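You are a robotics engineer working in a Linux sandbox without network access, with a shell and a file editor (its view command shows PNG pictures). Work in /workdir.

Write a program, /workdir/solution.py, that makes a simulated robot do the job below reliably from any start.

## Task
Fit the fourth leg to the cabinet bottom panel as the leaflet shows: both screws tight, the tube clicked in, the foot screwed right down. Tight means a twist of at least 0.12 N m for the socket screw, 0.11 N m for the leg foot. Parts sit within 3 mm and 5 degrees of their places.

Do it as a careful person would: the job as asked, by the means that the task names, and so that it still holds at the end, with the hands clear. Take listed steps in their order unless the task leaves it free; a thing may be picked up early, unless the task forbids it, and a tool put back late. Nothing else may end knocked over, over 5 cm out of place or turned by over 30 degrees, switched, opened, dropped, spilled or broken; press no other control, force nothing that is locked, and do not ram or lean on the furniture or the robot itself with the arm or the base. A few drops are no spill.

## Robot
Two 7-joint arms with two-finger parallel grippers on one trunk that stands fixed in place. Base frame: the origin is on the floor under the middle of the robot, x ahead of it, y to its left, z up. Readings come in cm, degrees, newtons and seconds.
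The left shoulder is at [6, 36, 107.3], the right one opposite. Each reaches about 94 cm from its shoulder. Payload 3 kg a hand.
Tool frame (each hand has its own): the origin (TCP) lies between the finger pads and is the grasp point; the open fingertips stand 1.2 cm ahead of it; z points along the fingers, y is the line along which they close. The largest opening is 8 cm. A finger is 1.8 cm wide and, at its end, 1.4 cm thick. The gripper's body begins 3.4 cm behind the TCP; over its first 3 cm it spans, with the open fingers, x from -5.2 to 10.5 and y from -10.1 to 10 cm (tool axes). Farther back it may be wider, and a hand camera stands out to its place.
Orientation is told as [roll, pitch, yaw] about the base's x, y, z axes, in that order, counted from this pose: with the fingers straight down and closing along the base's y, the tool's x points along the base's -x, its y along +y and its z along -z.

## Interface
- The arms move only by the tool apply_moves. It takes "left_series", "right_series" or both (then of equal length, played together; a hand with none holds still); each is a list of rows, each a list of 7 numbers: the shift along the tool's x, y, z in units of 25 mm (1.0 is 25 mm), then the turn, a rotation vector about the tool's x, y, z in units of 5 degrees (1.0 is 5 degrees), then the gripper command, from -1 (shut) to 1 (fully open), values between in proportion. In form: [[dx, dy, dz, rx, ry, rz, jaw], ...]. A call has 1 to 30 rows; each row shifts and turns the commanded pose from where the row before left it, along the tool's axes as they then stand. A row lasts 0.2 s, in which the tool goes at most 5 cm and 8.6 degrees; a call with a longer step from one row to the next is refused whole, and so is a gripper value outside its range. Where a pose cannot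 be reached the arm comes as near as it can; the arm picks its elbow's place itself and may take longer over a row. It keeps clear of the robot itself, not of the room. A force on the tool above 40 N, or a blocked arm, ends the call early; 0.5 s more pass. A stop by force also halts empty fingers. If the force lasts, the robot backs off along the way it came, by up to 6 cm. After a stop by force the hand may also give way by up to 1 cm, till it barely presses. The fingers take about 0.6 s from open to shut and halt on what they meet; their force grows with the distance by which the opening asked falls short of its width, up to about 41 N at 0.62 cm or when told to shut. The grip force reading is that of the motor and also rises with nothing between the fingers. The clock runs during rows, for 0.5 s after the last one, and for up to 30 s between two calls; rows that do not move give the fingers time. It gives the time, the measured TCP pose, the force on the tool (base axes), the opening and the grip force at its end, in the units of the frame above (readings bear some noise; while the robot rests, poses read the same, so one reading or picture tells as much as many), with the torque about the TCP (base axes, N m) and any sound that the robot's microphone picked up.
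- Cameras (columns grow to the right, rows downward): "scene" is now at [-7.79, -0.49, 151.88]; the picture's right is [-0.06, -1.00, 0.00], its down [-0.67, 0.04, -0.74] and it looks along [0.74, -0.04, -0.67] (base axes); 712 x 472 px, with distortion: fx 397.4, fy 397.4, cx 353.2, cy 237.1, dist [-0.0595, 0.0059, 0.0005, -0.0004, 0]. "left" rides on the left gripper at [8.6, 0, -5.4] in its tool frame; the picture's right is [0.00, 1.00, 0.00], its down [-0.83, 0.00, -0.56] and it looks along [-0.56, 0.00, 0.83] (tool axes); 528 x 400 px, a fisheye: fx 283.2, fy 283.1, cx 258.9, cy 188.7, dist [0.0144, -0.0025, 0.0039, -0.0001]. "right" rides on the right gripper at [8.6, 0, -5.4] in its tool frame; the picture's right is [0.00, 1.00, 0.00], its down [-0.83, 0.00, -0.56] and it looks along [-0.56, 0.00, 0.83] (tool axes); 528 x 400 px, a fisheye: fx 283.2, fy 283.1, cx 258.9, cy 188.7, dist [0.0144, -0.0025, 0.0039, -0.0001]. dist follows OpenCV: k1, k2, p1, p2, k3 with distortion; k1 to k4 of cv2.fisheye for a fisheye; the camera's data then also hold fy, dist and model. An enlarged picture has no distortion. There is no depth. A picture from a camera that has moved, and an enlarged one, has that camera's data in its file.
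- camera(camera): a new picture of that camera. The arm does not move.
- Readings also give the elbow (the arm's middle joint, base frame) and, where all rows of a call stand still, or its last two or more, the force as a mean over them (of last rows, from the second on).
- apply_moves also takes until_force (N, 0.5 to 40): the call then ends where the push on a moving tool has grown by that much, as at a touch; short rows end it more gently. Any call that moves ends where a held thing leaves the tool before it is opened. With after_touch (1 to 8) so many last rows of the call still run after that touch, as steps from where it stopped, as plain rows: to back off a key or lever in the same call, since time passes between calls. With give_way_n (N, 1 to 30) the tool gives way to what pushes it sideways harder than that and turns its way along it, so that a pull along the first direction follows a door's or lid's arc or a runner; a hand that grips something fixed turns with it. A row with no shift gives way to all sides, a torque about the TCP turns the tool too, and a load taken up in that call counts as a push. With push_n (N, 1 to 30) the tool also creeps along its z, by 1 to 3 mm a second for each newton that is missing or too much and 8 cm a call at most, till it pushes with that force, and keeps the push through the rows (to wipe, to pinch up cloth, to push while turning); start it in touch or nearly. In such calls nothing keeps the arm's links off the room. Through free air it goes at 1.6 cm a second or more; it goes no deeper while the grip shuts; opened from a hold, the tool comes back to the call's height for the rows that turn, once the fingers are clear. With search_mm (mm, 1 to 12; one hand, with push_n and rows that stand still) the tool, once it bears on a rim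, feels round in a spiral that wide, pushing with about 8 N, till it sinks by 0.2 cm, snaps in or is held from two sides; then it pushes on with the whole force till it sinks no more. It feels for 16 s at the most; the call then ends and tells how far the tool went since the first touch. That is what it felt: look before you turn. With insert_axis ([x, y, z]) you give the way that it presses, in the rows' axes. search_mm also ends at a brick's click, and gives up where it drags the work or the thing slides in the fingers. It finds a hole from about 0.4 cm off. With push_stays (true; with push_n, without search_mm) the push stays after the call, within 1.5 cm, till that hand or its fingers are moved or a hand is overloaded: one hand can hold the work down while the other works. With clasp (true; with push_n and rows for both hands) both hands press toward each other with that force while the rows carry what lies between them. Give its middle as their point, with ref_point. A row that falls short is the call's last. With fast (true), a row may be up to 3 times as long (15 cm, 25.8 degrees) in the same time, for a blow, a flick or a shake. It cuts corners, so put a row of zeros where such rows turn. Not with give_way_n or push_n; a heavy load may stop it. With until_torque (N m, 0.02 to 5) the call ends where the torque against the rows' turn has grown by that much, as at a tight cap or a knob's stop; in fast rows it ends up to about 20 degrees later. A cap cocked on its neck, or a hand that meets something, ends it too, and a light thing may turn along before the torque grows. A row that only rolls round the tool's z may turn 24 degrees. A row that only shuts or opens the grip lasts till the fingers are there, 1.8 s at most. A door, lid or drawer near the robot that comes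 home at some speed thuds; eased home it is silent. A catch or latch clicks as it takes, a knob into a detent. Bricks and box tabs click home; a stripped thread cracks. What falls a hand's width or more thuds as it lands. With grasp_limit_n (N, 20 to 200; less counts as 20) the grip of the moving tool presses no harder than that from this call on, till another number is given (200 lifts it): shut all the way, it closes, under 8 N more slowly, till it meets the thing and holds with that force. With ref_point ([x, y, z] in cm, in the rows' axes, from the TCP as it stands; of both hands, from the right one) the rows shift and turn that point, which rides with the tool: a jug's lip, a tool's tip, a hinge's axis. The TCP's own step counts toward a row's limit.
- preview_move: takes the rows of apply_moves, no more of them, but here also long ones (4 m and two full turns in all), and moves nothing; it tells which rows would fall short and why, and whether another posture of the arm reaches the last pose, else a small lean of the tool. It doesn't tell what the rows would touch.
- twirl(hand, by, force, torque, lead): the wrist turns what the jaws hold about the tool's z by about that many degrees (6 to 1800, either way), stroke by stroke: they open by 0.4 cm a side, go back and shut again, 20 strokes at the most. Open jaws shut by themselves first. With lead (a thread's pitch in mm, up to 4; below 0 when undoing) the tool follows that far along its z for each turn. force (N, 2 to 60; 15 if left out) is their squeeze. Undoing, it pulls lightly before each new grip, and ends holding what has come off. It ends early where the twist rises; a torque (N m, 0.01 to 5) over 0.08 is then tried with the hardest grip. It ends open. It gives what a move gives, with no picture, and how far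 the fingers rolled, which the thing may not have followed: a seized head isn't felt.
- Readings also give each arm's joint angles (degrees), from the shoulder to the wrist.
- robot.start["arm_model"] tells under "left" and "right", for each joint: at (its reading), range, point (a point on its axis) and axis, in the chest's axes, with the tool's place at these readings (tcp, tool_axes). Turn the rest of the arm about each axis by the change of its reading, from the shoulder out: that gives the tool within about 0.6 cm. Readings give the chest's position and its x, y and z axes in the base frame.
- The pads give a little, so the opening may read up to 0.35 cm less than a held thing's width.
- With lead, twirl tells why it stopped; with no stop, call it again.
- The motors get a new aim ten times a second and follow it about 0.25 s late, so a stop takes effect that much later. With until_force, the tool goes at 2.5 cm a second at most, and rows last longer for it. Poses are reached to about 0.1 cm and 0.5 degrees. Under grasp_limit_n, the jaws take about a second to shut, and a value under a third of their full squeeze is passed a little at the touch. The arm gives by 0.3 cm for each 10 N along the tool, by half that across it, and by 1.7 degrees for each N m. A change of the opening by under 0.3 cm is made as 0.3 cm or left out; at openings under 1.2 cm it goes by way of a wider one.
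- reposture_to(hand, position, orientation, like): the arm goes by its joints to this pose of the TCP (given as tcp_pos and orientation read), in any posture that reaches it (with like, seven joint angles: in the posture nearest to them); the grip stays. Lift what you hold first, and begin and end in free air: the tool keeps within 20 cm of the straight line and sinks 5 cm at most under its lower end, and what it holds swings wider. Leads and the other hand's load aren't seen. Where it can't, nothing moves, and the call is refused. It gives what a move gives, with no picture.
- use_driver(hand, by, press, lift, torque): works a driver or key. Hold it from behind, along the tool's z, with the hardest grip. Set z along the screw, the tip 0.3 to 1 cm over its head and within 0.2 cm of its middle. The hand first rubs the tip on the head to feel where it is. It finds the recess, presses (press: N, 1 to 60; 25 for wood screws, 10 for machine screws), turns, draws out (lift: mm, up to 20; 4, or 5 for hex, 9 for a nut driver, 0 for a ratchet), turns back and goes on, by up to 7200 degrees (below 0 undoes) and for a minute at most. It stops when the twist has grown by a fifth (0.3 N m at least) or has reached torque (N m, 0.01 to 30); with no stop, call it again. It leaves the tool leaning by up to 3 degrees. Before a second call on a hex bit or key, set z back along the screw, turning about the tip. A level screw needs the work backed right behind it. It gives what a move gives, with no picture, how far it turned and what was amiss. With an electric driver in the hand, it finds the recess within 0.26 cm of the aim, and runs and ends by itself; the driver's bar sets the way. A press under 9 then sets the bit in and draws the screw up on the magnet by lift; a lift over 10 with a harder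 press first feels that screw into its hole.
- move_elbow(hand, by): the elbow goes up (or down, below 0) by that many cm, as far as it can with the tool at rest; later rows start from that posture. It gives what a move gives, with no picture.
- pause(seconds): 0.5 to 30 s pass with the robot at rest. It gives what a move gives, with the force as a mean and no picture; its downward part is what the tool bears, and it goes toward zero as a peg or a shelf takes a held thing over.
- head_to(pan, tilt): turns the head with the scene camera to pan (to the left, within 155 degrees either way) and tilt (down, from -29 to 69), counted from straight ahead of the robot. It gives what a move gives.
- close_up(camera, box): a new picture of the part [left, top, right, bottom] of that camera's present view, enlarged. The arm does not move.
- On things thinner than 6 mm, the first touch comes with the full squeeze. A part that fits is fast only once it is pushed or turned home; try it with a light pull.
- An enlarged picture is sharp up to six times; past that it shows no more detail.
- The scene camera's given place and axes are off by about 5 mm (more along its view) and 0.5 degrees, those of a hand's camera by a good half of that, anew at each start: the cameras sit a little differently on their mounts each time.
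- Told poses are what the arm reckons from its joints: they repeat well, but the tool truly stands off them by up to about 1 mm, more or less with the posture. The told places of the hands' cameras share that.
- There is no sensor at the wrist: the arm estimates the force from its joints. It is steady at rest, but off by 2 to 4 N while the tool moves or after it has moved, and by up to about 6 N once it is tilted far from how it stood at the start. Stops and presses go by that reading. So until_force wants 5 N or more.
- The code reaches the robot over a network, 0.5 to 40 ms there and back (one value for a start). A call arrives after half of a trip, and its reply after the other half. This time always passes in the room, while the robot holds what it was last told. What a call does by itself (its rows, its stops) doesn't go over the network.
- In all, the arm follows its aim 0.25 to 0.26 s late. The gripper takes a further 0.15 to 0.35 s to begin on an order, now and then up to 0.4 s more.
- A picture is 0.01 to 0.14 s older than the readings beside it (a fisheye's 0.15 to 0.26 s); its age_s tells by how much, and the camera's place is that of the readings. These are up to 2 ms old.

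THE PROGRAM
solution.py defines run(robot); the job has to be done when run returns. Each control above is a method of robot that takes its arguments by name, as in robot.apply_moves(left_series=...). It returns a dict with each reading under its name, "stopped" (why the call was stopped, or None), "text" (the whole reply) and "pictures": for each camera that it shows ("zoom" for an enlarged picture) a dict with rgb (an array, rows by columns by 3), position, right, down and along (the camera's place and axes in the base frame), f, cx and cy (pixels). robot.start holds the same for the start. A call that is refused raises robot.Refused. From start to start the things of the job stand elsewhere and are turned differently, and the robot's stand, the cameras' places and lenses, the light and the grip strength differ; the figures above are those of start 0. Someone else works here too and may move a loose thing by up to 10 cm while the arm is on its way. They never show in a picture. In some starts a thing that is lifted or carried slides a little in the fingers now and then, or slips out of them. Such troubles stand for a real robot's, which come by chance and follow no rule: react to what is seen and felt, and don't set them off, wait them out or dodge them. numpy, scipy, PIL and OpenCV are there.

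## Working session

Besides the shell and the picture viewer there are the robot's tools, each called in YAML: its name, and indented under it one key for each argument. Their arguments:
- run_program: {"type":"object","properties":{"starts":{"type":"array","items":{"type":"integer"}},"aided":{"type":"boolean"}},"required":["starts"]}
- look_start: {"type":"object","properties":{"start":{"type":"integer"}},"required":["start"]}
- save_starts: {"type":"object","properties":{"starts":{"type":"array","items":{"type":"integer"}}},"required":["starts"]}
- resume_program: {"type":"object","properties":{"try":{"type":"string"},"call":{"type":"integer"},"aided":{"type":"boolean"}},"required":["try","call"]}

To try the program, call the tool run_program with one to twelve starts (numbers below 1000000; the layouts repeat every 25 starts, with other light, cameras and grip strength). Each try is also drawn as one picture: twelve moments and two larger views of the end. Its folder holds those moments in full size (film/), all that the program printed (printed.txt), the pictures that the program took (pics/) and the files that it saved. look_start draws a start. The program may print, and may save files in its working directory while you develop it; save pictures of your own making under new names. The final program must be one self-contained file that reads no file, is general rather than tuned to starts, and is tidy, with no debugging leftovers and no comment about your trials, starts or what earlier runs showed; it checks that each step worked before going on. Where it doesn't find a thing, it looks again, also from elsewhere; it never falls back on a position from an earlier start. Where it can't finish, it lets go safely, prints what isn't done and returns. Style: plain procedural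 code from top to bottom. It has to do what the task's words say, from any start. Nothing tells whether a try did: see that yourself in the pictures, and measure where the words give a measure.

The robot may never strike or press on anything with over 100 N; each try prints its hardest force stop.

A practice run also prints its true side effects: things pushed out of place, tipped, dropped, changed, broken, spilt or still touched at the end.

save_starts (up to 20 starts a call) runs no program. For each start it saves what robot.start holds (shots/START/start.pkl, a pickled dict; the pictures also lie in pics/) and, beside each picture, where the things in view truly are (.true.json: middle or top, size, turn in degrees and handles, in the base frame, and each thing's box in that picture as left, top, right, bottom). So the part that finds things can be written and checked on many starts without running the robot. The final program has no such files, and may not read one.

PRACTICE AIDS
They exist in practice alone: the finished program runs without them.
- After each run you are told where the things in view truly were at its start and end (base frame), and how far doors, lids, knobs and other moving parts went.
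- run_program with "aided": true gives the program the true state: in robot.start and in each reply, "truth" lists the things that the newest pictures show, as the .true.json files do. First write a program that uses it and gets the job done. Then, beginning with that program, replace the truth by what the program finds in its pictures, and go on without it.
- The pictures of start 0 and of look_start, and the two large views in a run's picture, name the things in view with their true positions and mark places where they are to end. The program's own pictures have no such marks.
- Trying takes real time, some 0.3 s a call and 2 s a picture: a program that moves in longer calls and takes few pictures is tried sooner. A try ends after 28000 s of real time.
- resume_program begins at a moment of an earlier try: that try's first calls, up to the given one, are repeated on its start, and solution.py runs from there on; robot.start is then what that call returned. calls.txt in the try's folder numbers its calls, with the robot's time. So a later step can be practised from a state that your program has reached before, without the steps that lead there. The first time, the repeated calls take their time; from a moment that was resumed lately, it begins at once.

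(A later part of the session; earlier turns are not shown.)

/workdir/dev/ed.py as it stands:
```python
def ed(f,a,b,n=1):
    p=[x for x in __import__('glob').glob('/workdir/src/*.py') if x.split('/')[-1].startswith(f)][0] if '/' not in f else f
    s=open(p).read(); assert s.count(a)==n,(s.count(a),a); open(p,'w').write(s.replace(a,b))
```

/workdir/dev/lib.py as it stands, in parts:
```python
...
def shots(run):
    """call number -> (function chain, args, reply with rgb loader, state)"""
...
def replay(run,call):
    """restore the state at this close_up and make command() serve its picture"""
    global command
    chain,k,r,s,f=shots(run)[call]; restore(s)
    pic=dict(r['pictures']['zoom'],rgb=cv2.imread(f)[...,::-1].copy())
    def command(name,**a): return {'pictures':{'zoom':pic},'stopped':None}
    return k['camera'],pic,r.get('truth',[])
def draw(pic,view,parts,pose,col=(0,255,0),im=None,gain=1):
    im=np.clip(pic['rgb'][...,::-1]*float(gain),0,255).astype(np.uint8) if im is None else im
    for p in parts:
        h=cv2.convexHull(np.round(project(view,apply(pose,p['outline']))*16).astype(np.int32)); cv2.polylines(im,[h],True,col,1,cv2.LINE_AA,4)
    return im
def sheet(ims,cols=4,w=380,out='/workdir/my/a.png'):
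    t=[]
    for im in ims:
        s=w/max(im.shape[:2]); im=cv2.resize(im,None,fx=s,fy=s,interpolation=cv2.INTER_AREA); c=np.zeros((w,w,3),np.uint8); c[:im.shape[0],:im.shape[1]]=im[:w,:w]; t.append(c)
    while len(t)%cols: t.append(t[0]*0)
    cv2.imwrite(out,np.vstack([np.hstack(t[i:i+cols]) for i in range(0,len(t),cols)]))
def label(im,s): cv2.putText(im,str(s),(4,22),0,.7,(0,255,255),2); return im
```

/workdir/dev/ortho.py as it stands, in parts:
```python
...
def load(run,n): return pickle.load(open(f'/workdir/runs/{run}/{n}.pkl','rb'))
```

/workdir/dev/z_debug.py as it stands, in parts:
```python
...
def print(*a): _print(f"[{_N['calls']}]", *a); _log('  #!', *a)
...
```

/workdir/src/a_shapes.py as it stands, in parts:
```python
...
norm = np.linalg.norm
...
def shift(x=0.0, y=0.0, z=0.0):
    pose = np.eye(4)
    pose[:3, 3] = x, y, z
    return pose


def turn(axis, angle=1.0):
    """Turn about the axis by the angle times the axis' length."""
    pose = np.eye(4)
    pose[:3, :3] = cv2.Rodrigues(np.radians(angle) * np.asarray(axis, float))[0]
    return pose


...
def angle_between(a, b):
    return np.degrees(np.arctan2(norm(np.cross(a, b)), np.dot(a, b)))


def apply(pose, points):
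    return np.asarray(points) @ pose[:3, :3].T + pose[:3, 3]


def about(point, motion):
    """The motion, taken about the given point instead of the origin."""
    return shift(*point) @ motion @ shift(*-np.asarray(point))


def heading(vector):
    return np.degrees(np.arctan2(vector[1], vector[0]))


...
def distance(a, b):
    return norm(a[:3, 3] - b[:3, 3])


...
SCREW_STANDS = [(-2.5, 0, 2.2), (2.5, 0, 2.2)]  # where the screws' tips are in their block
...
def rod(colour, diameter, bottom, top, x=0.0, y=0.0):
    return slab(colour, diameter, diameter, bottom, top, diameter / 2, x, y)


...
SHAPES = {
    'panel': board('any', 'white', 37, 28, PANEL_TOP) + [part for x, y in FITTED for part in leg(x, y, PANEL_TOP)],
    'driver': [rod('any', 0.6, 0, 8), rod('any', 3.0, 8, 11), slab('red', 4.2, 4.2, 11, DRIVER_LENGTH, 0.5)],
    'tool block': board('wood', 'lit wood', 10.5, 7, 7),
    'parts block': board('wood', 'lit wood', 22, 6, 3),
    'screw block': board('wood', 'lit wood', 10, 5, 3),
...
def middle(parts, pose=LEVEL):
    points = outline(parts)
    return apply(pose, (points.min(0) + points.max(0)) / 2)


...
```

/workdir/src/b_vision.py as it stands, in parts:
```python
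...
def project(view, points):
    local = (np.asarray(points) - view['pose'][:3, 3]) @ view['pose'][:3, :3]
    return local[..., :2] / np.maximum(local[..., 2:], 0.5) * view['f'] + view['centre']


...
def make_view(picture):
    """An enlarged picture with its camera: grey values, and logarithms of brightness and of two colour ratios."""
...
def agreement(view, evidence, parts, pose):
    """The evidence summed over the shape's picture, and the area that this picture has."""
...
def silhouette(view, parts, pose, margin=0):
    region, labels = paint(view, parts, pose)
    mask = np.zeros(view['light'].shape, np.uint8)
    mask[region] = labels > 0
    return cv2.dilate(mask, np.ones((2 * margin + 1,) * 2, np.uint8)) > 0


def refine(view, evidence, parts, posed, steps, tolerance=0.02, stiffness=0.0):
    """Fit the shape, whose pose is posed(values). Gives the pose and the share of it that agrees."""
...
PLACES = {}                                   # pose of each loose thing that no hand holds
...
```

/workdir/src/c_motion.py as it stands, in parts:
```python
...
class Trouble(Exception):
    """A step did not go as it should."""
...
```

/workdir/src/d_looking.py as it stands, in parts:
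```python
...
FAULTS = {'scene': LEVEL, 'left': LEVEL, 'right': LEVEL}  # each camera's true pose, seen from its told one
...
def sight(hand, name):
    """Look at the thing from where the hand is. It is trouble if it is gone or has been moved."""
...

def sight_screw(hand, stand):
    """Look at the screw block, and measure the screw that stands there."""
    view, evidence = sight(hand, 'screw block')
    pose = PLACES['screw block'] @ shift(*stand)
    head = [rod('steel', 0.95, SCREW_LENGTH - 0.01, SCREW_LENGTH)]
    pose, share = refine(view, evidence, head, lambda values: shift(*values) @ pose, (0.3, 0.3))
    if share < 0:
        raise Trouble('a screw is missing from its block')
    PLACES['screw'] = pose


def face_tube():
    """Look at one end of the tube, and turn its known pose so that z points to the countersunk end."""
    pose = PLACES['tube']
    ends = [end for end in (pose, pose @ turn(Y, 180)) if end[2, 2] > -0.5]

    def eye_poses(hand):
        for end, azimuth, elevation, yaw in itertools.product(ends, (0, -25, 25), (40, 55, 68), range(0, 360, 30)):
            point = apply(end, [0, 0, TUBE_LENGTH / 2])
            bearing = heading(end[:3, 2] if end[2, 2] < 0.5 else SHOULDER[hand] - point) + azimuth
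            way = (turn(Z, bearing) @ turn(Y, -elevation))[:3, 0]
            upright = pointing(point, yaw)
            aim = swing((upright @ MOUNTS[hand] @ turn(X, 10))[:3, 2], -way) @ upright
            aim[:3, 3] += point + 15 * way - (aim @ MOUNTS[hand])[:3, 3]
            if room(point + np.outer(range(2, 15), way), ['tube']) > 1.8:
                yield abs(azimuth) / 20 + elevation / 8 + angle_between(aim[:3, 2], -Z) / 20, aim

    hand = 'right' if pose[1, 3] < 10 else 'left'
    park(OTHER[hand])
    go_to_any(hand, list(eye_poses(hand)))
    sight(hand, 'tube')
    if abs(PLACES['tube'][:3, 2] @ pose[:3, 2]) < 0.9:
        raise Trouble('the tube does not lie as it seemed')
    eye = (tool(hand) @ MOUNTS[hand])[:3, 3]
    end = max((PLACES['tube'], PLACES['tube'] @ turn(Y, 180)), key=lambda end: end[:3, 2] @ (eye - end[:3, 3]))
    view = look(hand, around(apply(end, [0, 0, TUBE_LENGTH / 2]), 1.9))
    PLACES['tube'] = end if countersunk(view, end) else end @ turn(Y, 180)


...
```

```bash
cd /workdir; cat dev/z_debug.py; cat dev/build.py; cat dev/lib.py; cat dev/t5.py; cat dev/lg.sh; cat dev/zs.py; ls runs | tail -30; nproc; free -g
```

```text
# ======== development harness
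import pickle, traceback, base64, time
np.set_printoptions(precision=2, suppress=True, linewidth=220)
_N = {'calls': 0, 'truth': [], 'replies': []}
_KEYS = 'PLACES HELD HOMES DONE EDGES FAULTS MOUNTS LENSES OPENING HAND_OVER'.split()
_NAMES = {'panel': 'cabinet bottom panel', 'driver': 'electric cross screwdriver', 'tool block': 'tool block', 'parts block': 'leg parts block',
          'screw block': 'screw block', 'screwdriver': 'cross screwdriver', 'socket': 'leg socket', 'foot': 'leg foot', 'tube': 'leg tube', 'screw': 'socket screw'}
def _log(*a):
    with open('log.txt', 'a') as f: f.write(' '.join(map(str, a)) + '\n')
def _state():
    s = {k: globals()[k] for k in _KEYS}
    s['LENSES'] = {c: {k: (v.shape if k == 'rgb' else v) for k, v in l.items()} for c, l in LENSES.items()}
    s['panel'] = len(SHAPES['panel']); s['READINGS'] = {k: v for k, v in READINGS.items() if k.startswith(('left_', 'right_', 'time'))}
    return pickle.dumps(s)
def _restore(b):
    s = pickle.loads(b)
    for k in _KEYS:
        o = globals()[k]; o.clear(); o.extend(s[k]) if isinstance(o, list) else o.update(s[k])
    for l in LENSES.values(): l['rgb'] = np.zeros(l['rgb'], np.uint8)
    SHAPES['panel'] = (SHAPES['panel'][:14] + leg(*SEAT[:3, 3]))[:s['panel']]; READINGS.update(s['READINGS'])
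def _err(name, pose):
    ts = [t for t in _N['truth'] if t['name'] == _NAMES.get(name)]
    if not ts: return ''
    c = apply(pose, [0, 0, .85]) if name == 'socket' else middle(SHAPES[name], pose)
    t = min(ts, key=lambda t: norm(c - t['centre']))
    return f"{name} err {c - t['centre']} tilt {angle_between(pose[:3, 2], Z):.1f}/{t.get('tilt')} yaw {wrap(heading(pose[:3, 0]) - t.get('yaw', 0), 180):.1f}"
_command = command
def command(name, **k):
    r = _command(name, **k); _N['calls'] += 1
    if 'truth' in r and r.get('pictures'): _N['truth'] = r['truth']
    _N['replies'].append((_N['calls'], name, k, {a: ({c: {x: y for x, y in p.items() if x != 'rgb'} for c, p in b.items()} if a == 'pictures' else b) for a, b in r.items() if a != 'text'}, _state() if name == 'close_up' else None))
    fr = '>'.join(f.name for f in traceback.extract_stack()[:-1] if f.name in globals() and f.name not in ('run', 'attempt', 'follow', '_run') and f.name[0] != '_')
    h = k.get('hand') or ('left' if 'left_series' in k else 'right' if 'right_series' in k else None)
    if name != 'pause' and (name != 'preview_move' or len(r) > 4 and any('short' in x for x in r)):
        s = f"{_N['calls']} t{READINGS['time_s']:.0f} {fr} {name if name != 'apply_moves' else ''}"
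        if h and name != 'preview_move': s += f" {h[0].upper()} {np.array(READINGS[h + '_tcp_pos'])} {np.round(READINGS[h + '_orientation']).astype(int)} F{np.round(READINGS[h + '_force']).astype(int)} w{width(h)} j7 {READINGS[h + '_joint angles'][6]:.0f}"
        s += ''.join(f" |{x}: {str(r[x])[:110]}" for x in r if (x in ('heard', 'turned', 'fingers rolled') or 'reach' in x or 'short' in x or 'went' in x or x == 'stopped') and r[x])
        _log(s)
    return r
def _watch(fn, after):
    f = globals()[fn]
    def _w(*a, **k):
        r = f(*a, **k); after(r, *a, **k); return r
    globals()[fn] = _w
_watch('notice', lambda r, *a: [_log('  # seen', _err(n, PLACES[n])) for n in r[0]])
_watch('sight_screw', lambda r, *a: _log('  # screw', _err('screw', PLACES['screw'])))
_watch('fit_outline', lambda r, *a: _log('  # outline share %.2f' % r[1]))
_watch('sight_holes', lambda r: _log('  # seat', seat()[:3, 3], '%.2f' % heading(seat()[:3, 0])))
_watch('sight_seat', lambda r, *a: _log('  # seat', seat()[:3, 3], '%.2f' % heading(seat()[:3, 0]), _err('socket', seat()) if 'socket' in DONE else ''))
_watch('measure_load', lambda r: _log('  # load', HELD['left'][1][:3, 3], HELD['left'][1][:3, 2], _err(HELD['left'][0], tool('left') @ HELD['left'][1])))
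_watch('calibrate_hand_camera', lambda r: _log('  # fault', FAULTS['left'][:3, 3], turn_vector(FAULTS['left']), seat()[:3, 3]))
STEPS[2] = STEPS[2][0], calibrate_hand_camera
_print = print
def print(*a): _print(f"[{_N['calls']}]", *a); _log('  #!', *a)
_attempt = attempt
def attempt(step):
    names = [n for n, s in STEPS if s is step]
    if names:
        _log('#STEP', names[0], 'call', _N['calls']); open(f"state_{_N['calls']}_{_ALL.index(names[0])}.pkl", 'wb').write(_state())
    return _attempt(step)
_ALL = [n for n, _ in STEPS]
_run = run
def run(robot):
    global start
    if _RESUME:
        _N['calls'] = _RESUME[0]
        def start(robot): _restore(base64.b64decode(_RESUME[2])); READINGS['robot'] = robot
    STEPS[:] = STEPS[_RESUME[1] if _RESUME else 0:_LAST]
    try: _run(robot)
    except Exception: print(traceback.format_exc()[-900:])
    pickle.dump(_N['replies'], open('replies.pkl', 'wb'))
"""build.py [last step count] [state pickle]  -> solution.py with harness;  build.py final -> clean"""
import sys,glob,base64,re,os
src=''.join(open(f).read() for f in sorted(glob.glob('/workdir/src/[a-f]_*.py')))
a=sys.argv[1:]
if a!=['final']:
    res=None
    if len(a)>1: c,i=map(int,re.findall(r'\d+',os.path.basename(a[1]))); res=(c,i,base64.b64encode(open(a[1],'rb').read()).decode())
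    src+=open('/workdir/dev/z_debug.py').read()+f"_LAST = {a[0] if a else 99}\n_RESUME = {res!r}\n"
compile(src,'s','exec'); open('/workdir/solution.py','w').write(src)
import glob,pickle,sys
exec(''.join(open(f).read() for f in sorted(glob.glob('/workdir/src/[a-f]_*.py'))))
np.set_printoptions(precision=2, suppress=True, linewidth=200)
import re,json,os
def restore(b):
    s=pickle.loads(b)
    for k in 'PLACES HELD HOMES DONE EDGES FAULTS MOUNTS LENSES OPENING HAND_OVER'.split():
        o=globals()[k]; o.clear(); o.extend(s[k]) if isinstance(o,list) else o.update(s[k])
    for l in LENSES.values(): l['rgb']=np.zeros(l['rgb'],np.uint8)
    SHAPES['panel']=(SHAPES['panel'][:14]+leg(*SEAT[:3,3]))[:s['panel']]; READINGS.update(s['READINGS'])
_cache={}
def shots(run):
    """call number -> (function chain, args, reply with rgb loader, state)"""
    run=run if run.startswith('/') else glob.glob('/workdir/runs/'+run.replace('/','_start'))[0]
    if run not in _cache:
        R=[x for x in pickle.load(open(run+'/replies.pkl','rb')) if x[4]]
        chain={int(l.split()[0]):l.split()[2] for l in open(run+'/log.txt') if re.match(r'\d+ t.* close_up',l)}
        files=sorted(glob.glob(run+'/pics/*_zoom.png'),key=lambda f:int(f.split('/')[-1].split('_')[0]))[-len(R):]
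        _cache[run]={n:(chain[n],k,r,s,f) for (n,_,k,r,s),f in zip(R,files)}
    return _cache[run]
def replay(run,call):
    """restore the state at this close_up and make command() serve its picture"""
    global command
    chain,k,r,s,f=shots(run)[call]; restore(s)
    pic=dict(r['pictures']['zoom'],rgb=cv2.imread(f)[...,::-1].copy())
    def command(name,**a): return {'pictures':{'zoom':pic},'stopped':None}
    return k['camera'],pic,r.get('truth',[])
def draw(pic,view,parts,pose,col=(0,255,0),im=None,gain=1):
    im=np.clip(pic['rgb'][...,::-1]*float(gain),0,255).astype(np.uint8) if im is None else im
    for p in parts:
        h=cv2.convexHull(np.round(project(view,apply(pose,p['outline']))*16).astype(np.int32)); cv2.polylines(im,[h],True,col,1,cv2.LINE_AA,4)
    return im
def sheet(ims,cols=4,w=380,out='/workdir/my/a.png'):
    t=[]
    for im in ims:
        s=w/max(im.shape[:2]); im=cv2.resize(im,None,fx=s,fy=s,interpolation=cv2.INTER_AREA); c=np.zeros((w,w,3),np.uint8); c[:im.shape[0],:im.shape[1]]=im[:w,:w]; t.append(c)
    while len(t)%cols: t.append(t[0]*0)
    cv2.imwrite(out,np.vstack([np.hstack(t[i:i+cols]) for i in range(0,len(t),cols)]))
def label(im,s): cv2.putText(im,str(s),(4,22),0,.7,(0,255,255),2); return im
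"""replay measure_load: t5.py run:call ..."""
exec(open('/workdir/dev/lib.py').read())
NAMES={'driver':'electric cross screwdriver','socket':'leg socket','foot':'leg foot','tube':'leg tube','screw':'socket screw'}
ims=[]
def go_to_any(*a,**k): pass
_f=fit_outline
def fit_outline(view,parts,*a,**k):
    global last
    r=_f(view,parts,*a,**k); last=view,parts,r; return r
todo=[]
for a in sys.argv[1:]:
    run,_,c=a.partition(':')
    todo+=[(run,int(c))] if c.isdigit() else [(run,n) for n,s in shots(run).items() if 'measure_load' in s[0] and (not c or pickle.loads(s[3])['HELD']['left'][0]==c)]
for run,c in todo:
    cam,pic,truth=replay(run,c); name,before=HELD['left']; here=tool('left')
    try: measure_load(); ok=''
    except Trouble as e: ok='FAIL'
    view,parts,(pose,share)=last; ih=inv(here)@pose
    s=f'{run}:{c} {name} {share:.2f} {ok} pos {ih[:3,3]} axis {ih[:2,2]} dturn {turn_vector(inv(before)@ih)[2]:.1f} tilt {angle_between(pose[:3,2],Z):.1f}'
    ts=[t for t in truth if t['name']==NAMES[name]]
    if ts:
        t=min(ts,key=lambda t:norm(t['centre']-here[:3,3])); m=apply(pose,[0,0,.8]) if name=='socket' else middle(SHAPES[name],pose)
        s+=f"/{t['tilt']} err(tool) {(m-t['centre'])@here[:3,:3]}"
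    print(s)
    im=draw(pic,view,parts,pose,gain=1.4); im[view['hidden']]=im[view['hidden']]*.7+(0,0,40); ims.append(label(im,f'{run[-3:]}:{c}'))
sheet(ims[:15],5 if len(ims)>8 else 4,330 if len(ims)>8 else 400)
#!/bin/bash
# lg.sh run [from call] [to call] : compact log
awk -v a=${2:-0} -v b=${3:-99999} '{ if ($1 ~ /^[0-9]+$/) n=$1; if (n>=a && n<=b) print }' $1/log.txt | grep -v "settle>move" | sed -e 's/the commanded pose.*//; s/stopped in row/row/; s/ (\(left\|right\) hand)//; s/the force on the tool changed by as much as was asked/TOUCH/; s/  */ /g; s/\([0-9]\) t\([0-9]*\) [a-z_>]*>\([a-z_]*>[a-z_]*>[a-z_]*\)/\1 t\2 \3/' | cut -c1-${W:-170}
"""zs.py run cols width call... -> contact sheet (my/a.png) of the zoom pictures at these harness call numbers (all if none)"""
import sys,glob,pickle,cv2,numpy as np,re
run=sys.argv[1]; cols,w=int(sys.argv[2]),int(sys.argv[3]); want=list(map(int,sys.argv[4:]))
calls=[int(l.split()[0]) for l in open(run+'/log.txt') if re.match(r'\d+ t.* close_up',l)]
files=sorted(glob.glob(run+'/pics/*_zoom.png'),key=lambda f:int(f.split('/')[-1].split('_')[0]))[-len(calls):]
ims=[]
for c,f in zip(calls,files):
    if want and c not in want: continue
    im=cv2.imread(f); s=w/max(im.shape[:2]); im=cv2.resize(im,None,fx=s,fy=s,interpolation=cv2.INTER_AREA)
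    t=np.zeros((w,w,3),np.uint8); t[:im.shape[0],:im.shape[1]]=im[:w,:w]; cv2.putText(t,str(c),(4,16),0,.55,(0,255,255),1); ims.append(t)
while len(ims)%cols: ims.append(ims[0]*0)
cv2.imwrite('/workdir/my/a.png',np.vstack([np.hstack(ims[i:i+cols]) for i in range(0,len(ims),cols)]))
021_start31
021_start32
021_start33
021_start34
021_start35
021_start36
022_start37
022_start38
022_start39
022_start40
022_start41
022_start42
022_start43
022_start44
022_start45
022_start46
022_start47
022_start48
023_start102
023_start104
023_start106
023_start110
024_start100
024_start101
024_start103
024_start104
024_start105
024_start106
024_start107
024_start108
2
               total        used        free      shared  buff/cache   available
Mem:               3           0           3           0           0           3
Swap:              0           0           0
```

```bash
cd /workdir; for r in 101 103 107; do echo == $r; grep -n "sight_screw\|# screw\|measure_load.*close_up\|# load\|#!" runs/024_start$r/log.txt | cut -c1-200 | head -24; done; cat > dev/t6.py <<'E'
exec(open('/workdir/dev/lib.py').read())
ims=[]
for run in sys.argv[1:]:
    for n,s in shots(run).items():
        if 'sight_screw' in s[0]:
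            cam,pic,truth=replay(run,n)
            view=make_view(pic); view['pose']=view['pose']@FAULTS['left']
            p=project(view,apply(PLACES['screw block'],[[-4.5,-2.5,3],[4.5,2.5,3],[-4.5,2.5,5],[4.5,-2.5,5]]))
            lo=np.maximum(p.min(0),0).astype(int); hi=p.max(0).astype(int)
            im=pic['rgb'][lo[1]:hi[1],lo[0]:hi[0],::-1].copy()
            print(run,n,pic['rgb'].shape,[(t['centre'],t.get('tilt')) for t in truth if t['name']=='socket screw'])
            ims.append(label(im,f'{run[-3:]}:{n}'))
sheet(ims[:16],4,380)
E
python3 dev/t6.py 024/101 024/103 024/104 024/106 024/107
```

```text
== 101
40:45 t43 seat_socket>measure_load>look close_up
42:  # load [-0.11  0.01  1.96] [ 0.02 -0.   -1.  ] socket err [-0.13 -0.04 -0.06] tilt 1.0/0 yaw 0.5
65:75 t85 set_screws>take_screw>take>sight_screw>sight>look close_up
68:  # screw screw err [ 0.08 -0.14 -0.05] tilt 0.0/12 yaw -0.7
79:89 t96 set_screws>measure_load>look close_up
81:  # load [ 0.37 -0.13  2.16] [-0.15  0.07 -0.99] screw err [0.01 0.11 0.13] tilt 9.7/11 yaw 0.5
82:  #! Trouble: the left hand cannot take the screw to its place
88:97 t103 set_screws>measure_load>look close_up
90:  # load [ 0.38 -0.14  2.14] [-0.16  0.07 -0.98] screw err [-0.05  0.03  0.18] tilt 10.1/11 yaw 1.1
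91:  #! Trouble: the left hand cannot take the screw to its place
97:105 t110 set_screws>measure_load>look close_up
99:  # load [ 0.39 -0.13  2.12] [-0.16  0.07 -0.98] screw err [0.04 0.07 0.1 ] tilt 10.4/11 yaw 1.1
100:  #! Trouble: the left hand cannot take the screw to its place
106:113 t117 set_screws>measure_load>look close_up
108:  # load [ 0.39 -0.1   2.12] [-0.16  0.07 -0.98] screw err [0.01 0.12 0.2 ] tilt 10.1/11 yaw 1.3
109:  #! Trouble: the left hand cannot take the screw to its place
115:121 t124 set_screws>measure_load>look close_up
117:  # load [-0.    0.03  2.12] [ 0.02  0.   -1.  ] screw err [0.02 0.06 0.24] tilt 1.1/0 yaw 17.2
118:  #! Trouble: the left hand cannot take the screw to its place
119:  #! Not done: stand the screws in their holes; put the screw block back; drive the screws; put the driver back; click the tube in; screw the foot down; put the parts block back; put the panel bac
== 103
40:45 t44 seat_socket>measure_load>look close_up
42:  # load [-0.08 -0.01  1.96] [ 0.02 -0.   -1.  ] socket err [-0.11 -0.1   0.05] tilt 0.8/0 yaw -0.5
64:74 t83 set_screws>take_screw>take>sight_screw>sight>look close_up
67:  # screw screw err [-0.1   0.15 -0.05] tilt 0.0/12 yaw 0.4
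78:88 t94 set_screws>measure_load>look close_up
80:  # load [-0.11  0.15  2.36] [ 0.05 -0.09 -0.99] screw err [-0.08  0.06  0.08] tilt 6.1/10 yaw 1.0
87:98 t103 set_screws>take_screw>take>sight_screw>sight>look close_up
90:  # screw screw err [-0.19  0.11 -0.05] tilt 0.0/11 yaw 0.6
101:112 t116 set_screws>measure_load>look close_up
103:  # load [-0.39  0.19  2.25] [ 0.15 -0.09 -0.98] screw err [ 0.02 -0.03  0.08] tilt 10.3/11 yaw -0.3
104:  #! Trouble: the left hand cannot take the screw to its place
110:120 t121 set_screws>measure_load>look close_up
112:  # load [-0.34  0.12  2.35] [ 0.14 -0.09 -0.99] screw err [-0.07 -0.03  0.06] tilt 9.4/11 yaw -1.2
113:  #! Trouble: the left hand cannot take the screw to its place
119:128 t127 set_screws>measure_load>look close_up
121:  # load [-0.37  0.14  2.3 ] [ 0.15 -0.09 -0.98] screw err [-0.04  0.03  0.03] tilt 10.3/11 yaw -2.0
122:  #! Trouble: the left hand cannot take the screw to its place
128:136 t133 set_screws>measure_load>look close_up
130:  # load [-0.38  0.18  2.26] [ 0.15 -0.1  -0.98] screw err [-0.02 -0.05  0.03] tilt 10.2/11 yaw -3.2
131:  #! Trouble: the left hand cannot take the screw to its place
137:144 t139 set_screws>measure_load>look close_up
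139:  # load [-0.32  0.14  2.33] [ 0.13 -0.09 -0.99] screw err [-0.01  0.04 -0.01] tilt 9.4/11 yaw -3.1
140:  #! Trouble: the left hand cannot take the screw to its place
141:  #! Not done: stand the screws in their holes; put the screw block back; drive the screws; put the driver back; click the tube in; screw the foot down; put the parts block back; put the panel bac
== 107
42:49 t45 seat_socket>measure_load>look close_up
44:  # load [ 0.12 -0.04  2.15] [ 0.02  0.   -1.  ] socket err [-0.01  0.   -0.19] tilt 1.2/0 yaw -0.1
69:76 t77 set_screws>take_screw>take>sight_screw>sight>look close_up
73:  # screw screw err [ 0.25 -0.22  0.05] tilt 0.0/22 yaw 3.5
84:90 t89 set_screws>measure_load>look close_up
86:  # load [ 0.2  -0.56  2.11] [-0.09  0.27 -0.96] screw err [-0.    0.18  0.15] tilt 16.2/20 yaw 0.8
87:  #! Trouble: the left hand cannot take the screw to its place
93:98 t96 set_screws>measure_load>look close_up
95:  # load [ 0.24 -0.53  2.03] [-0.11  0.28 -0.95] screw err [0.09 0.19 0.18] tilt 17.5/20 yaw 0.5
96:  #! Trouble: the left hand cannot take the screw to its place
102:106 t103 set_screws>measure_load>look close_up
104:  # load [ 0.25 -0.56  2.07] [-0.11  0.29 -0.95] screw err [-0.01  0.21  0.23] tilt 18.0/20 yaw 0.5
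105:  #! Trouble: the left hand cannot take the screw to its place
111:114 t110 set_screws>measure_load>look close_up
113:  # load [ 0.24 -0.58  2.09] [-0.1   0.29 -0.95] screw err [-0.03  0.24  0.2 ] tilt 17.8/20 yaw 0.2
114:  #! Trouble: the left hand cannot take the screw to its place
120:122 t116 set_screws>measure_load>look close_up
122:  # load [ 0.22 -0.55  2.05] [-0.1   0.28 -0.95] screw err [0.01 0.17 0.25] tilt 17.5/20 yaw 0.1
123:  #! Trouble: the left hand cannot take the screw to its place
124:  #! Not done: stand the screws in their holes; put the screw block back; drive the screws; put the driver back; click the tube in; screw the foot down; put the parts block back; put the panel bac
024/101 75 (528, 528, 3) [([66.2, -5.4, 77.3], 15), ([61.6, -4.2, 77.3], 12)]
024/103 74 (528, 528, 3) [([63.9, 10.0, 77.3], 12), ([63.2, 5.1, 77.3], 11)]
024/103 98 (528, 528, 3) [([77.0, 17.9, 76.9], 0), ([63.2, 5.1, 77.3], 11)]
024/104 78 (528, 528, 3) [([60.0, 1.4, 77.3], 10), ([59.7, -3.9, 77.3], 12)]
024/106 87 (528, 528, 3) [([61.1, 6.8, 77.2], 0), ([60.3, 2.1, 77.2], 22)]
024/106 115 (528, 528, 3) [([61.0, 6.8, 77.2], 0), ([79.7, 27.2, 76.9], 180)]
024/107 76 (528, 528, 3) [([77.1, 8.1, 77.2], 22), ([75.0, 3.6, 77.2], 22)]
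```

View /workdir/my/a.png

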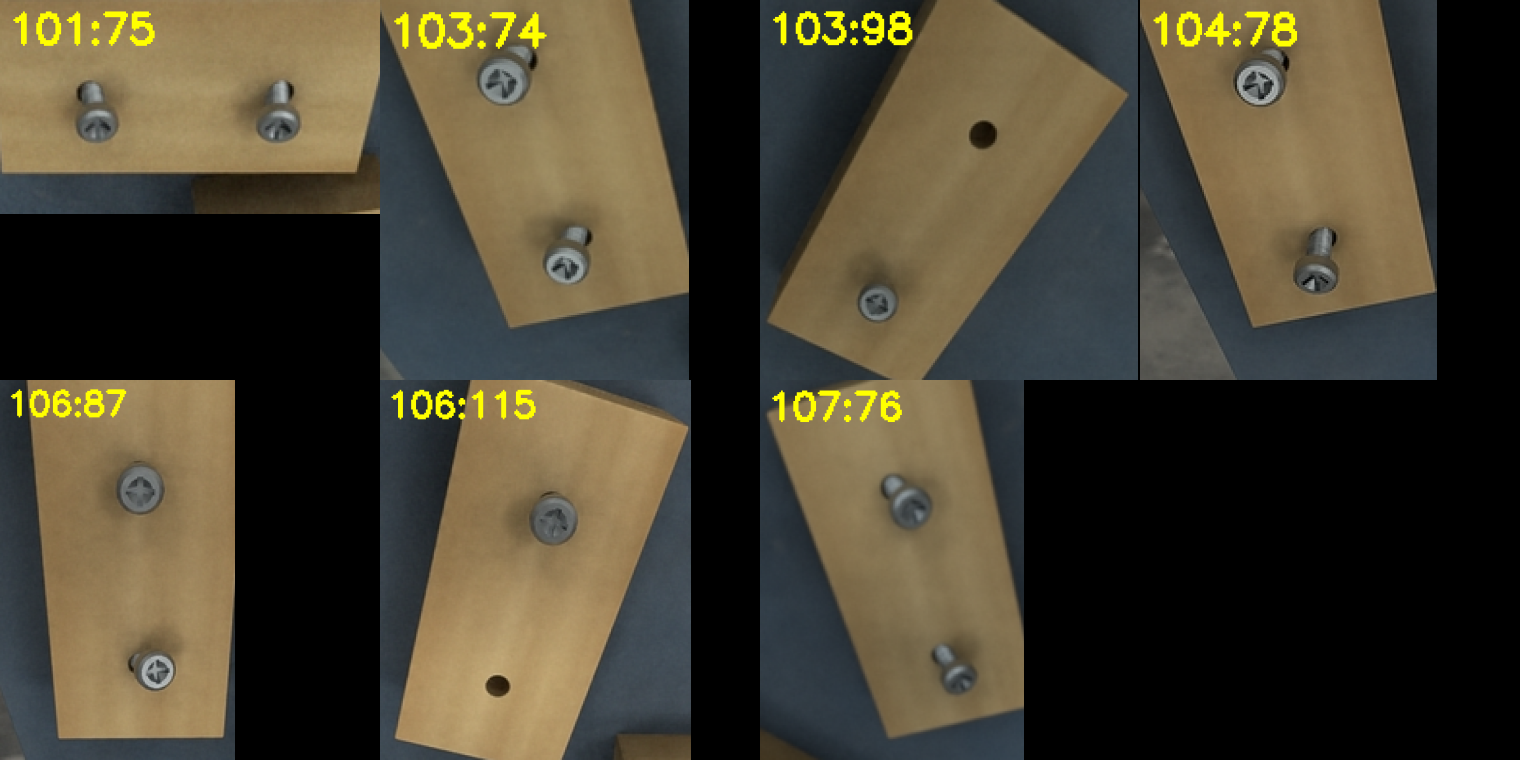

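```bash
cd /workdir; grep -h -B1 "# screw screw" runs/024_*/log.txt runs/023_*/log.txt | grep -v '^--' | cut -c1-110; grep -h -B3 "# screw screw" runs/024_*/log.txt runs/023_*/log.txt | grep "seen screw block" | cut -c1-100; python3 - <<'E'
import json,glob
f=glob.glob('/workdir/shots/*/*.true.json')[0]
print(f)
for t in json.load(open(f)): 
    if 'screw' in t['name'] or 'tool' in t['name']: print(t)
E
```

```text
  # seen screw block err [-0.02  0.05  0.  ] tilt 0.0/0 yaw -0.3
  # screw screw err [-0.02  0.12  0.05] tilt 0.0/0 yaw -0.3
  # seen screw block err [-0.02  0.05  0.  ] tilt 0.0/0 yaw -0.3
  # screw screw err [-0.01  0.1   0.05] tilt 0.0/0 yaw -4.3
  # seen screw block err [-0.05 -0.09  0.  ] tilt 0.0/0 yaw 0.3
  # screw screw err [ 0.08 -0.14 -0.05] tilt 0.0/12 yaw -0.7
  # seen screw block err [-0.04 -0.04  0.  ] tilt 0.0/0 yaw 0.4
  # screw screw err [-0.1   0.15 -0.05] tilt 0.0/12 yaw 0.4
  # seen screw block err [ 0.   -0.07  0.  ] tilt 0.0/0 yaw 0.6
  # screw screw err [-0.19  0.11 -0.05] tilt 0.0/11 yaw 0.6
  # seen screw block err [0.01 0.09 0.  ] tilt 0.0/0 yaw 0.1
  # screw screw err [-0.06  0.19 -0.05] tilt 0.0/10 yaw 0.1
  # seen screw block err [-0.06 -0.02  0.  ] tilt 0.0/0 yaw 0.4
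  # screw screw err [-0.02  0.05  0.05] tilt 0.0/0 yaw 0.4
  # seen screw block err [-0.06  0.01  0.  ] tilt 0.0/0 yaw 0.5
  # screw screw err [-0.08  0.08  0.05] tilt 0.0/0 yaw 1.5
  # seen screw block err [-0.02  0.1   0.  ] tilt 0.0/0 yaw 0.7
  # screw screw err [0.31 0.35 0.05] tilt 0.0/22 yaw -4.3
  # seen screw block err [-0.05  0.09  0.  ] tilt 0.0/0 yaw 0.3
  # screw screw err [-1.16 -7.89  0.05] tilt 0.0/0 yaw 2.3
  # seen tube err [ 0.03 -0.29  0.  ] tilt 90.0/90 yaw -45.5
  # screw screw err [ 0.25 -0.22  0.05] tilt 0.0/22 yaw 3.5
  # seen screw block err [-0.09 -0.01  0.  ] tilt 0.0/0 yaw 0.6
  # screw screw err [-0.01  0.05  0.05] tilt 0.0/0 yaw 0.6
  # seen screw block err [-0.01 -0.    0.  ] tilt 0.0/0 yaw 0.8
  # screw screw err [0.02 0.07 0.05] tilt 0.0/0 yaw 1.8
  # seen screw block err [ 0.08 -0.02  0.  ] tilt 0.0/0 yaw 0.5
  # screw screw err [ 0.15  0.01 -0.05] tilt 0.0/1 yaw 0.5
  # seen screw block err [ 0.09 -0.03  0.  ] tilt 0.0/0 yaw 0.6
  # screw screw err [ 0.37 -0.01 -0.05] tilt 0.0/16 yaw 2.6
  # seen screw block err [-0.02  0.05  0.  ] tilt 0.0/0 yaw -0.3
  # seen screw block err [-0.02  0.05  0.  ] tilt 0.0/0 yaw -0.3
  # seen screw block err [-0.05 -0.09  0.  ] tilt 0.0/0 yaw 0.3
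  # seen screw block err [-0.04 -0.04  0.  ] tilt 0.0/0 yaw 0.4
  # seen screw block err [ 0.   -0.07  0.  ] tilt 0.0/0 yaw 0.6
  # seen screw block err [0.01 0.09 0.  ] tilt 0.0/0 yaw 0.1
  # seen screw block err [-0.06 -0.02  0.  ] tilt 0.0/0 yaw 0.4
  # seen screw block err [-0.06  0.01  0.  ] tilt 0.0/0 yaw 0.5
  # seen screw block err [-0.02  0.1   0.  ] tilt 0.0/0 yaw 0.7
  # seen screw block err [-0.05  0.09  0.  ] tilt 0.0/0 yaw 0.3
  # seen screw block err [0.02 0.02 0.  ] tilt 0.0/0 yaw -0.5
  # seen screw block err [-0.09 -0.01  0.  ] tilt 0.0/0 yaw 0.6
  # seen screw block err [-0.01 -0.    0.  ] tilt 0.0/0 yaw 0.8
  # seen screw block err [ 0.08 -0.02  0.  ] tilt 0.0/0 yaw 0.5
  # seen screw block err [ 0.09 -0.03  0.  ] tilt 0.0/0 yaw 0.6Traceback (most recent call last):
  File "<stdin>", line 2, in <module>
IndexError: list index out of range
```

```bash
cd /workdir; cat > dev/e1.py <<'E'
exec(open('/workdir/dev/ed.py').read())
s=open('/workdir/src/d_looking.py').read()
a=s.index('def sight_screw'); b=s.index('def face_tube')
s=s[:a]+'''def screws_in_block(view, evidence):
    """The poses of the screws that stand in their block. They may lean in their holes."""
    block = PLACES['screw block']
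    evidence = {'steel': np.where(silhouette(view, SHAPES['screw block'][1:], block), evidence['steel'], -0.3)}
    shown = [rod('steel', 0.57, 0.8, 1.6)] + SHAPES['screw'][2:]
    fits = [refine(view, evidence, shown, lambda values: shift(*values[:2]) @ block @ shift(*stand)
                   @ about(0.3 * Z, turn([*values[2:], 0])), (0.06, 0.06, 12, 12), stiffness=0.01) for stand in SCREW_STANDS]
    return [pose for pose, share in fits if share > 0.3]


def sight_screw(hand, name):
    """Look at the screw block, and measure the screw that is nearest to the one aimed at."""
    screws = screws_in_block(*sight(hand, 'screw block'))
    if not screws:
        raise Trouble('there is no screw in the block')
    PLACES[name] = min(screws, key=lambda pose: distance(pose, PLACES[name]))


'''+s[b:]
open('/workdir/src/d_looking.py','w').write(s)
E
python3 dev/e1.py
cat > dev/t6.py <<'E'
exec(open('/workdir/dev/lib.py').read())
ims=[]
for run in sys.argv[1:]:
    for n,s in shots(run).items():
        if 'sight_screw' in s[0]:
            cam,pic,truth=replay(run,n)
            try: view,ev=sight('left','screw block')
            except Trouble as e: print(run,n,e); continue
            sc=screws_in_block(view,ev)
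            im=pic['rgb'][...,::-1].copy()
            ts=[t for t in truth if t['name']=='socket screw']
            for p in sc:
                t=min(ts,key=lambda t:norm(t['centre']-p[:3,3]))
                print(run,n,'err',middle(SHAPES['screw'],p)-t['centre'],'tilt %.0f/%d'%(angle_between(p[:3,2],Z),t['tilt']),'dir %.0f'%heading(p[:3,2]), 'share %.2f'%np.divide(*agreement(view,ev,SHAPES['screw'][2:],p)))
                draw(pic,view,[rod('steel', 0.57, 0.8, 1.6)]+SHAPES['screw'][2:],p,im=im)
            p=project(view,apply(PLACES['screw block'],[[-4,-2,3],[4,2,3],[-4,2,5],[4,-2,5]]))
            lo=np.maximum(p.min(0),0).astype(int); hi=p.max(0).astype(int)
            ims.append(label(im[lo[1]:hi[1],lo[0]:hi[0]].copy(),f'{run[-3:]}:{n}'))
sheet(ims[:15],5,320)
E
python3 dev/t6.py 024/100 024/101 024/103 024/104 024/105 024/106 024/107 024/108 023/102 023/110
```

```text
024/100 93 err [0.02 0.01 0.05] tilt 1/0 dir -62 share 0.81
024/100 93 err [0.05 0.02 0.05] tilt 1/0 dir 172 share 0.71
024/100 117 err [0.05 0.01 0.05] tilt 2/0 dir -145 share 0.82
024/101 75 err [ 0.01 -0.02 -0.06] tilt 11/12 dir -73 share 0.71
024/101 75 err [ 0.05 -0.05 -0.07] tilt 13/15 dir -134 share 0.69
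024/103 74 err [ 0.01 -0.05 -0.07] tilt 12/12 dir 149 share 0.80
024/103 74 err [-0.04 -0.13 -0.06] tilt 10/11 dir 150 share 0.75
024/103 98 err [-0.   -0.14 -0.07] tilt 12/11 dir 141 share 0.79
024/104 78 err [ 0.06 -0.02 -0.06] tilt 10/10 dir 148 share 0.83
024/104 78 err [-0.02  0.09 -0.07] tilt 14/12 dir -139 share 0.66
024/105 76 err [-0.05 -0.04  0.05] tilt 2/0 dir -129 share 0.83
024/105 76 err [-0.1  -0.07  0.05] tilt 1/0 dir -168 share 0.72
024/105 103 err [-0.09 -0.03  0.05] tilt 1/0 dir -170 share 0.79
024/106 87 err [0.04 0.06 0.02] tilt 17/22 dir 29 share 0.82
024/106 87 err [-0.06  0.14  0.05] tilt 2/0 dir -90 share 0.86
024/106 115 err [0.02 0.13 0.05] tilt 2/0 dir -92 share 0.82
024/107 76 err [ 0.08 -0.06  0.01] tilt 19/22 dir -75 share 0.74
024/107 76 err [ 0.04 -0.02  0.01] tilt 19/22 dir -73 share 0.83
024/108 75 err [-0.05 -0.02  0.05] tilt 2/0 dir -93 share 0.83
024/108 75 err [-0.02 -0.02  0.05] tilt 3/0 dir -164 share 0.86
024/108 103 err [ 0.05 -0.01  0.05] tilt 4/0 dir -98 share 0.81
```

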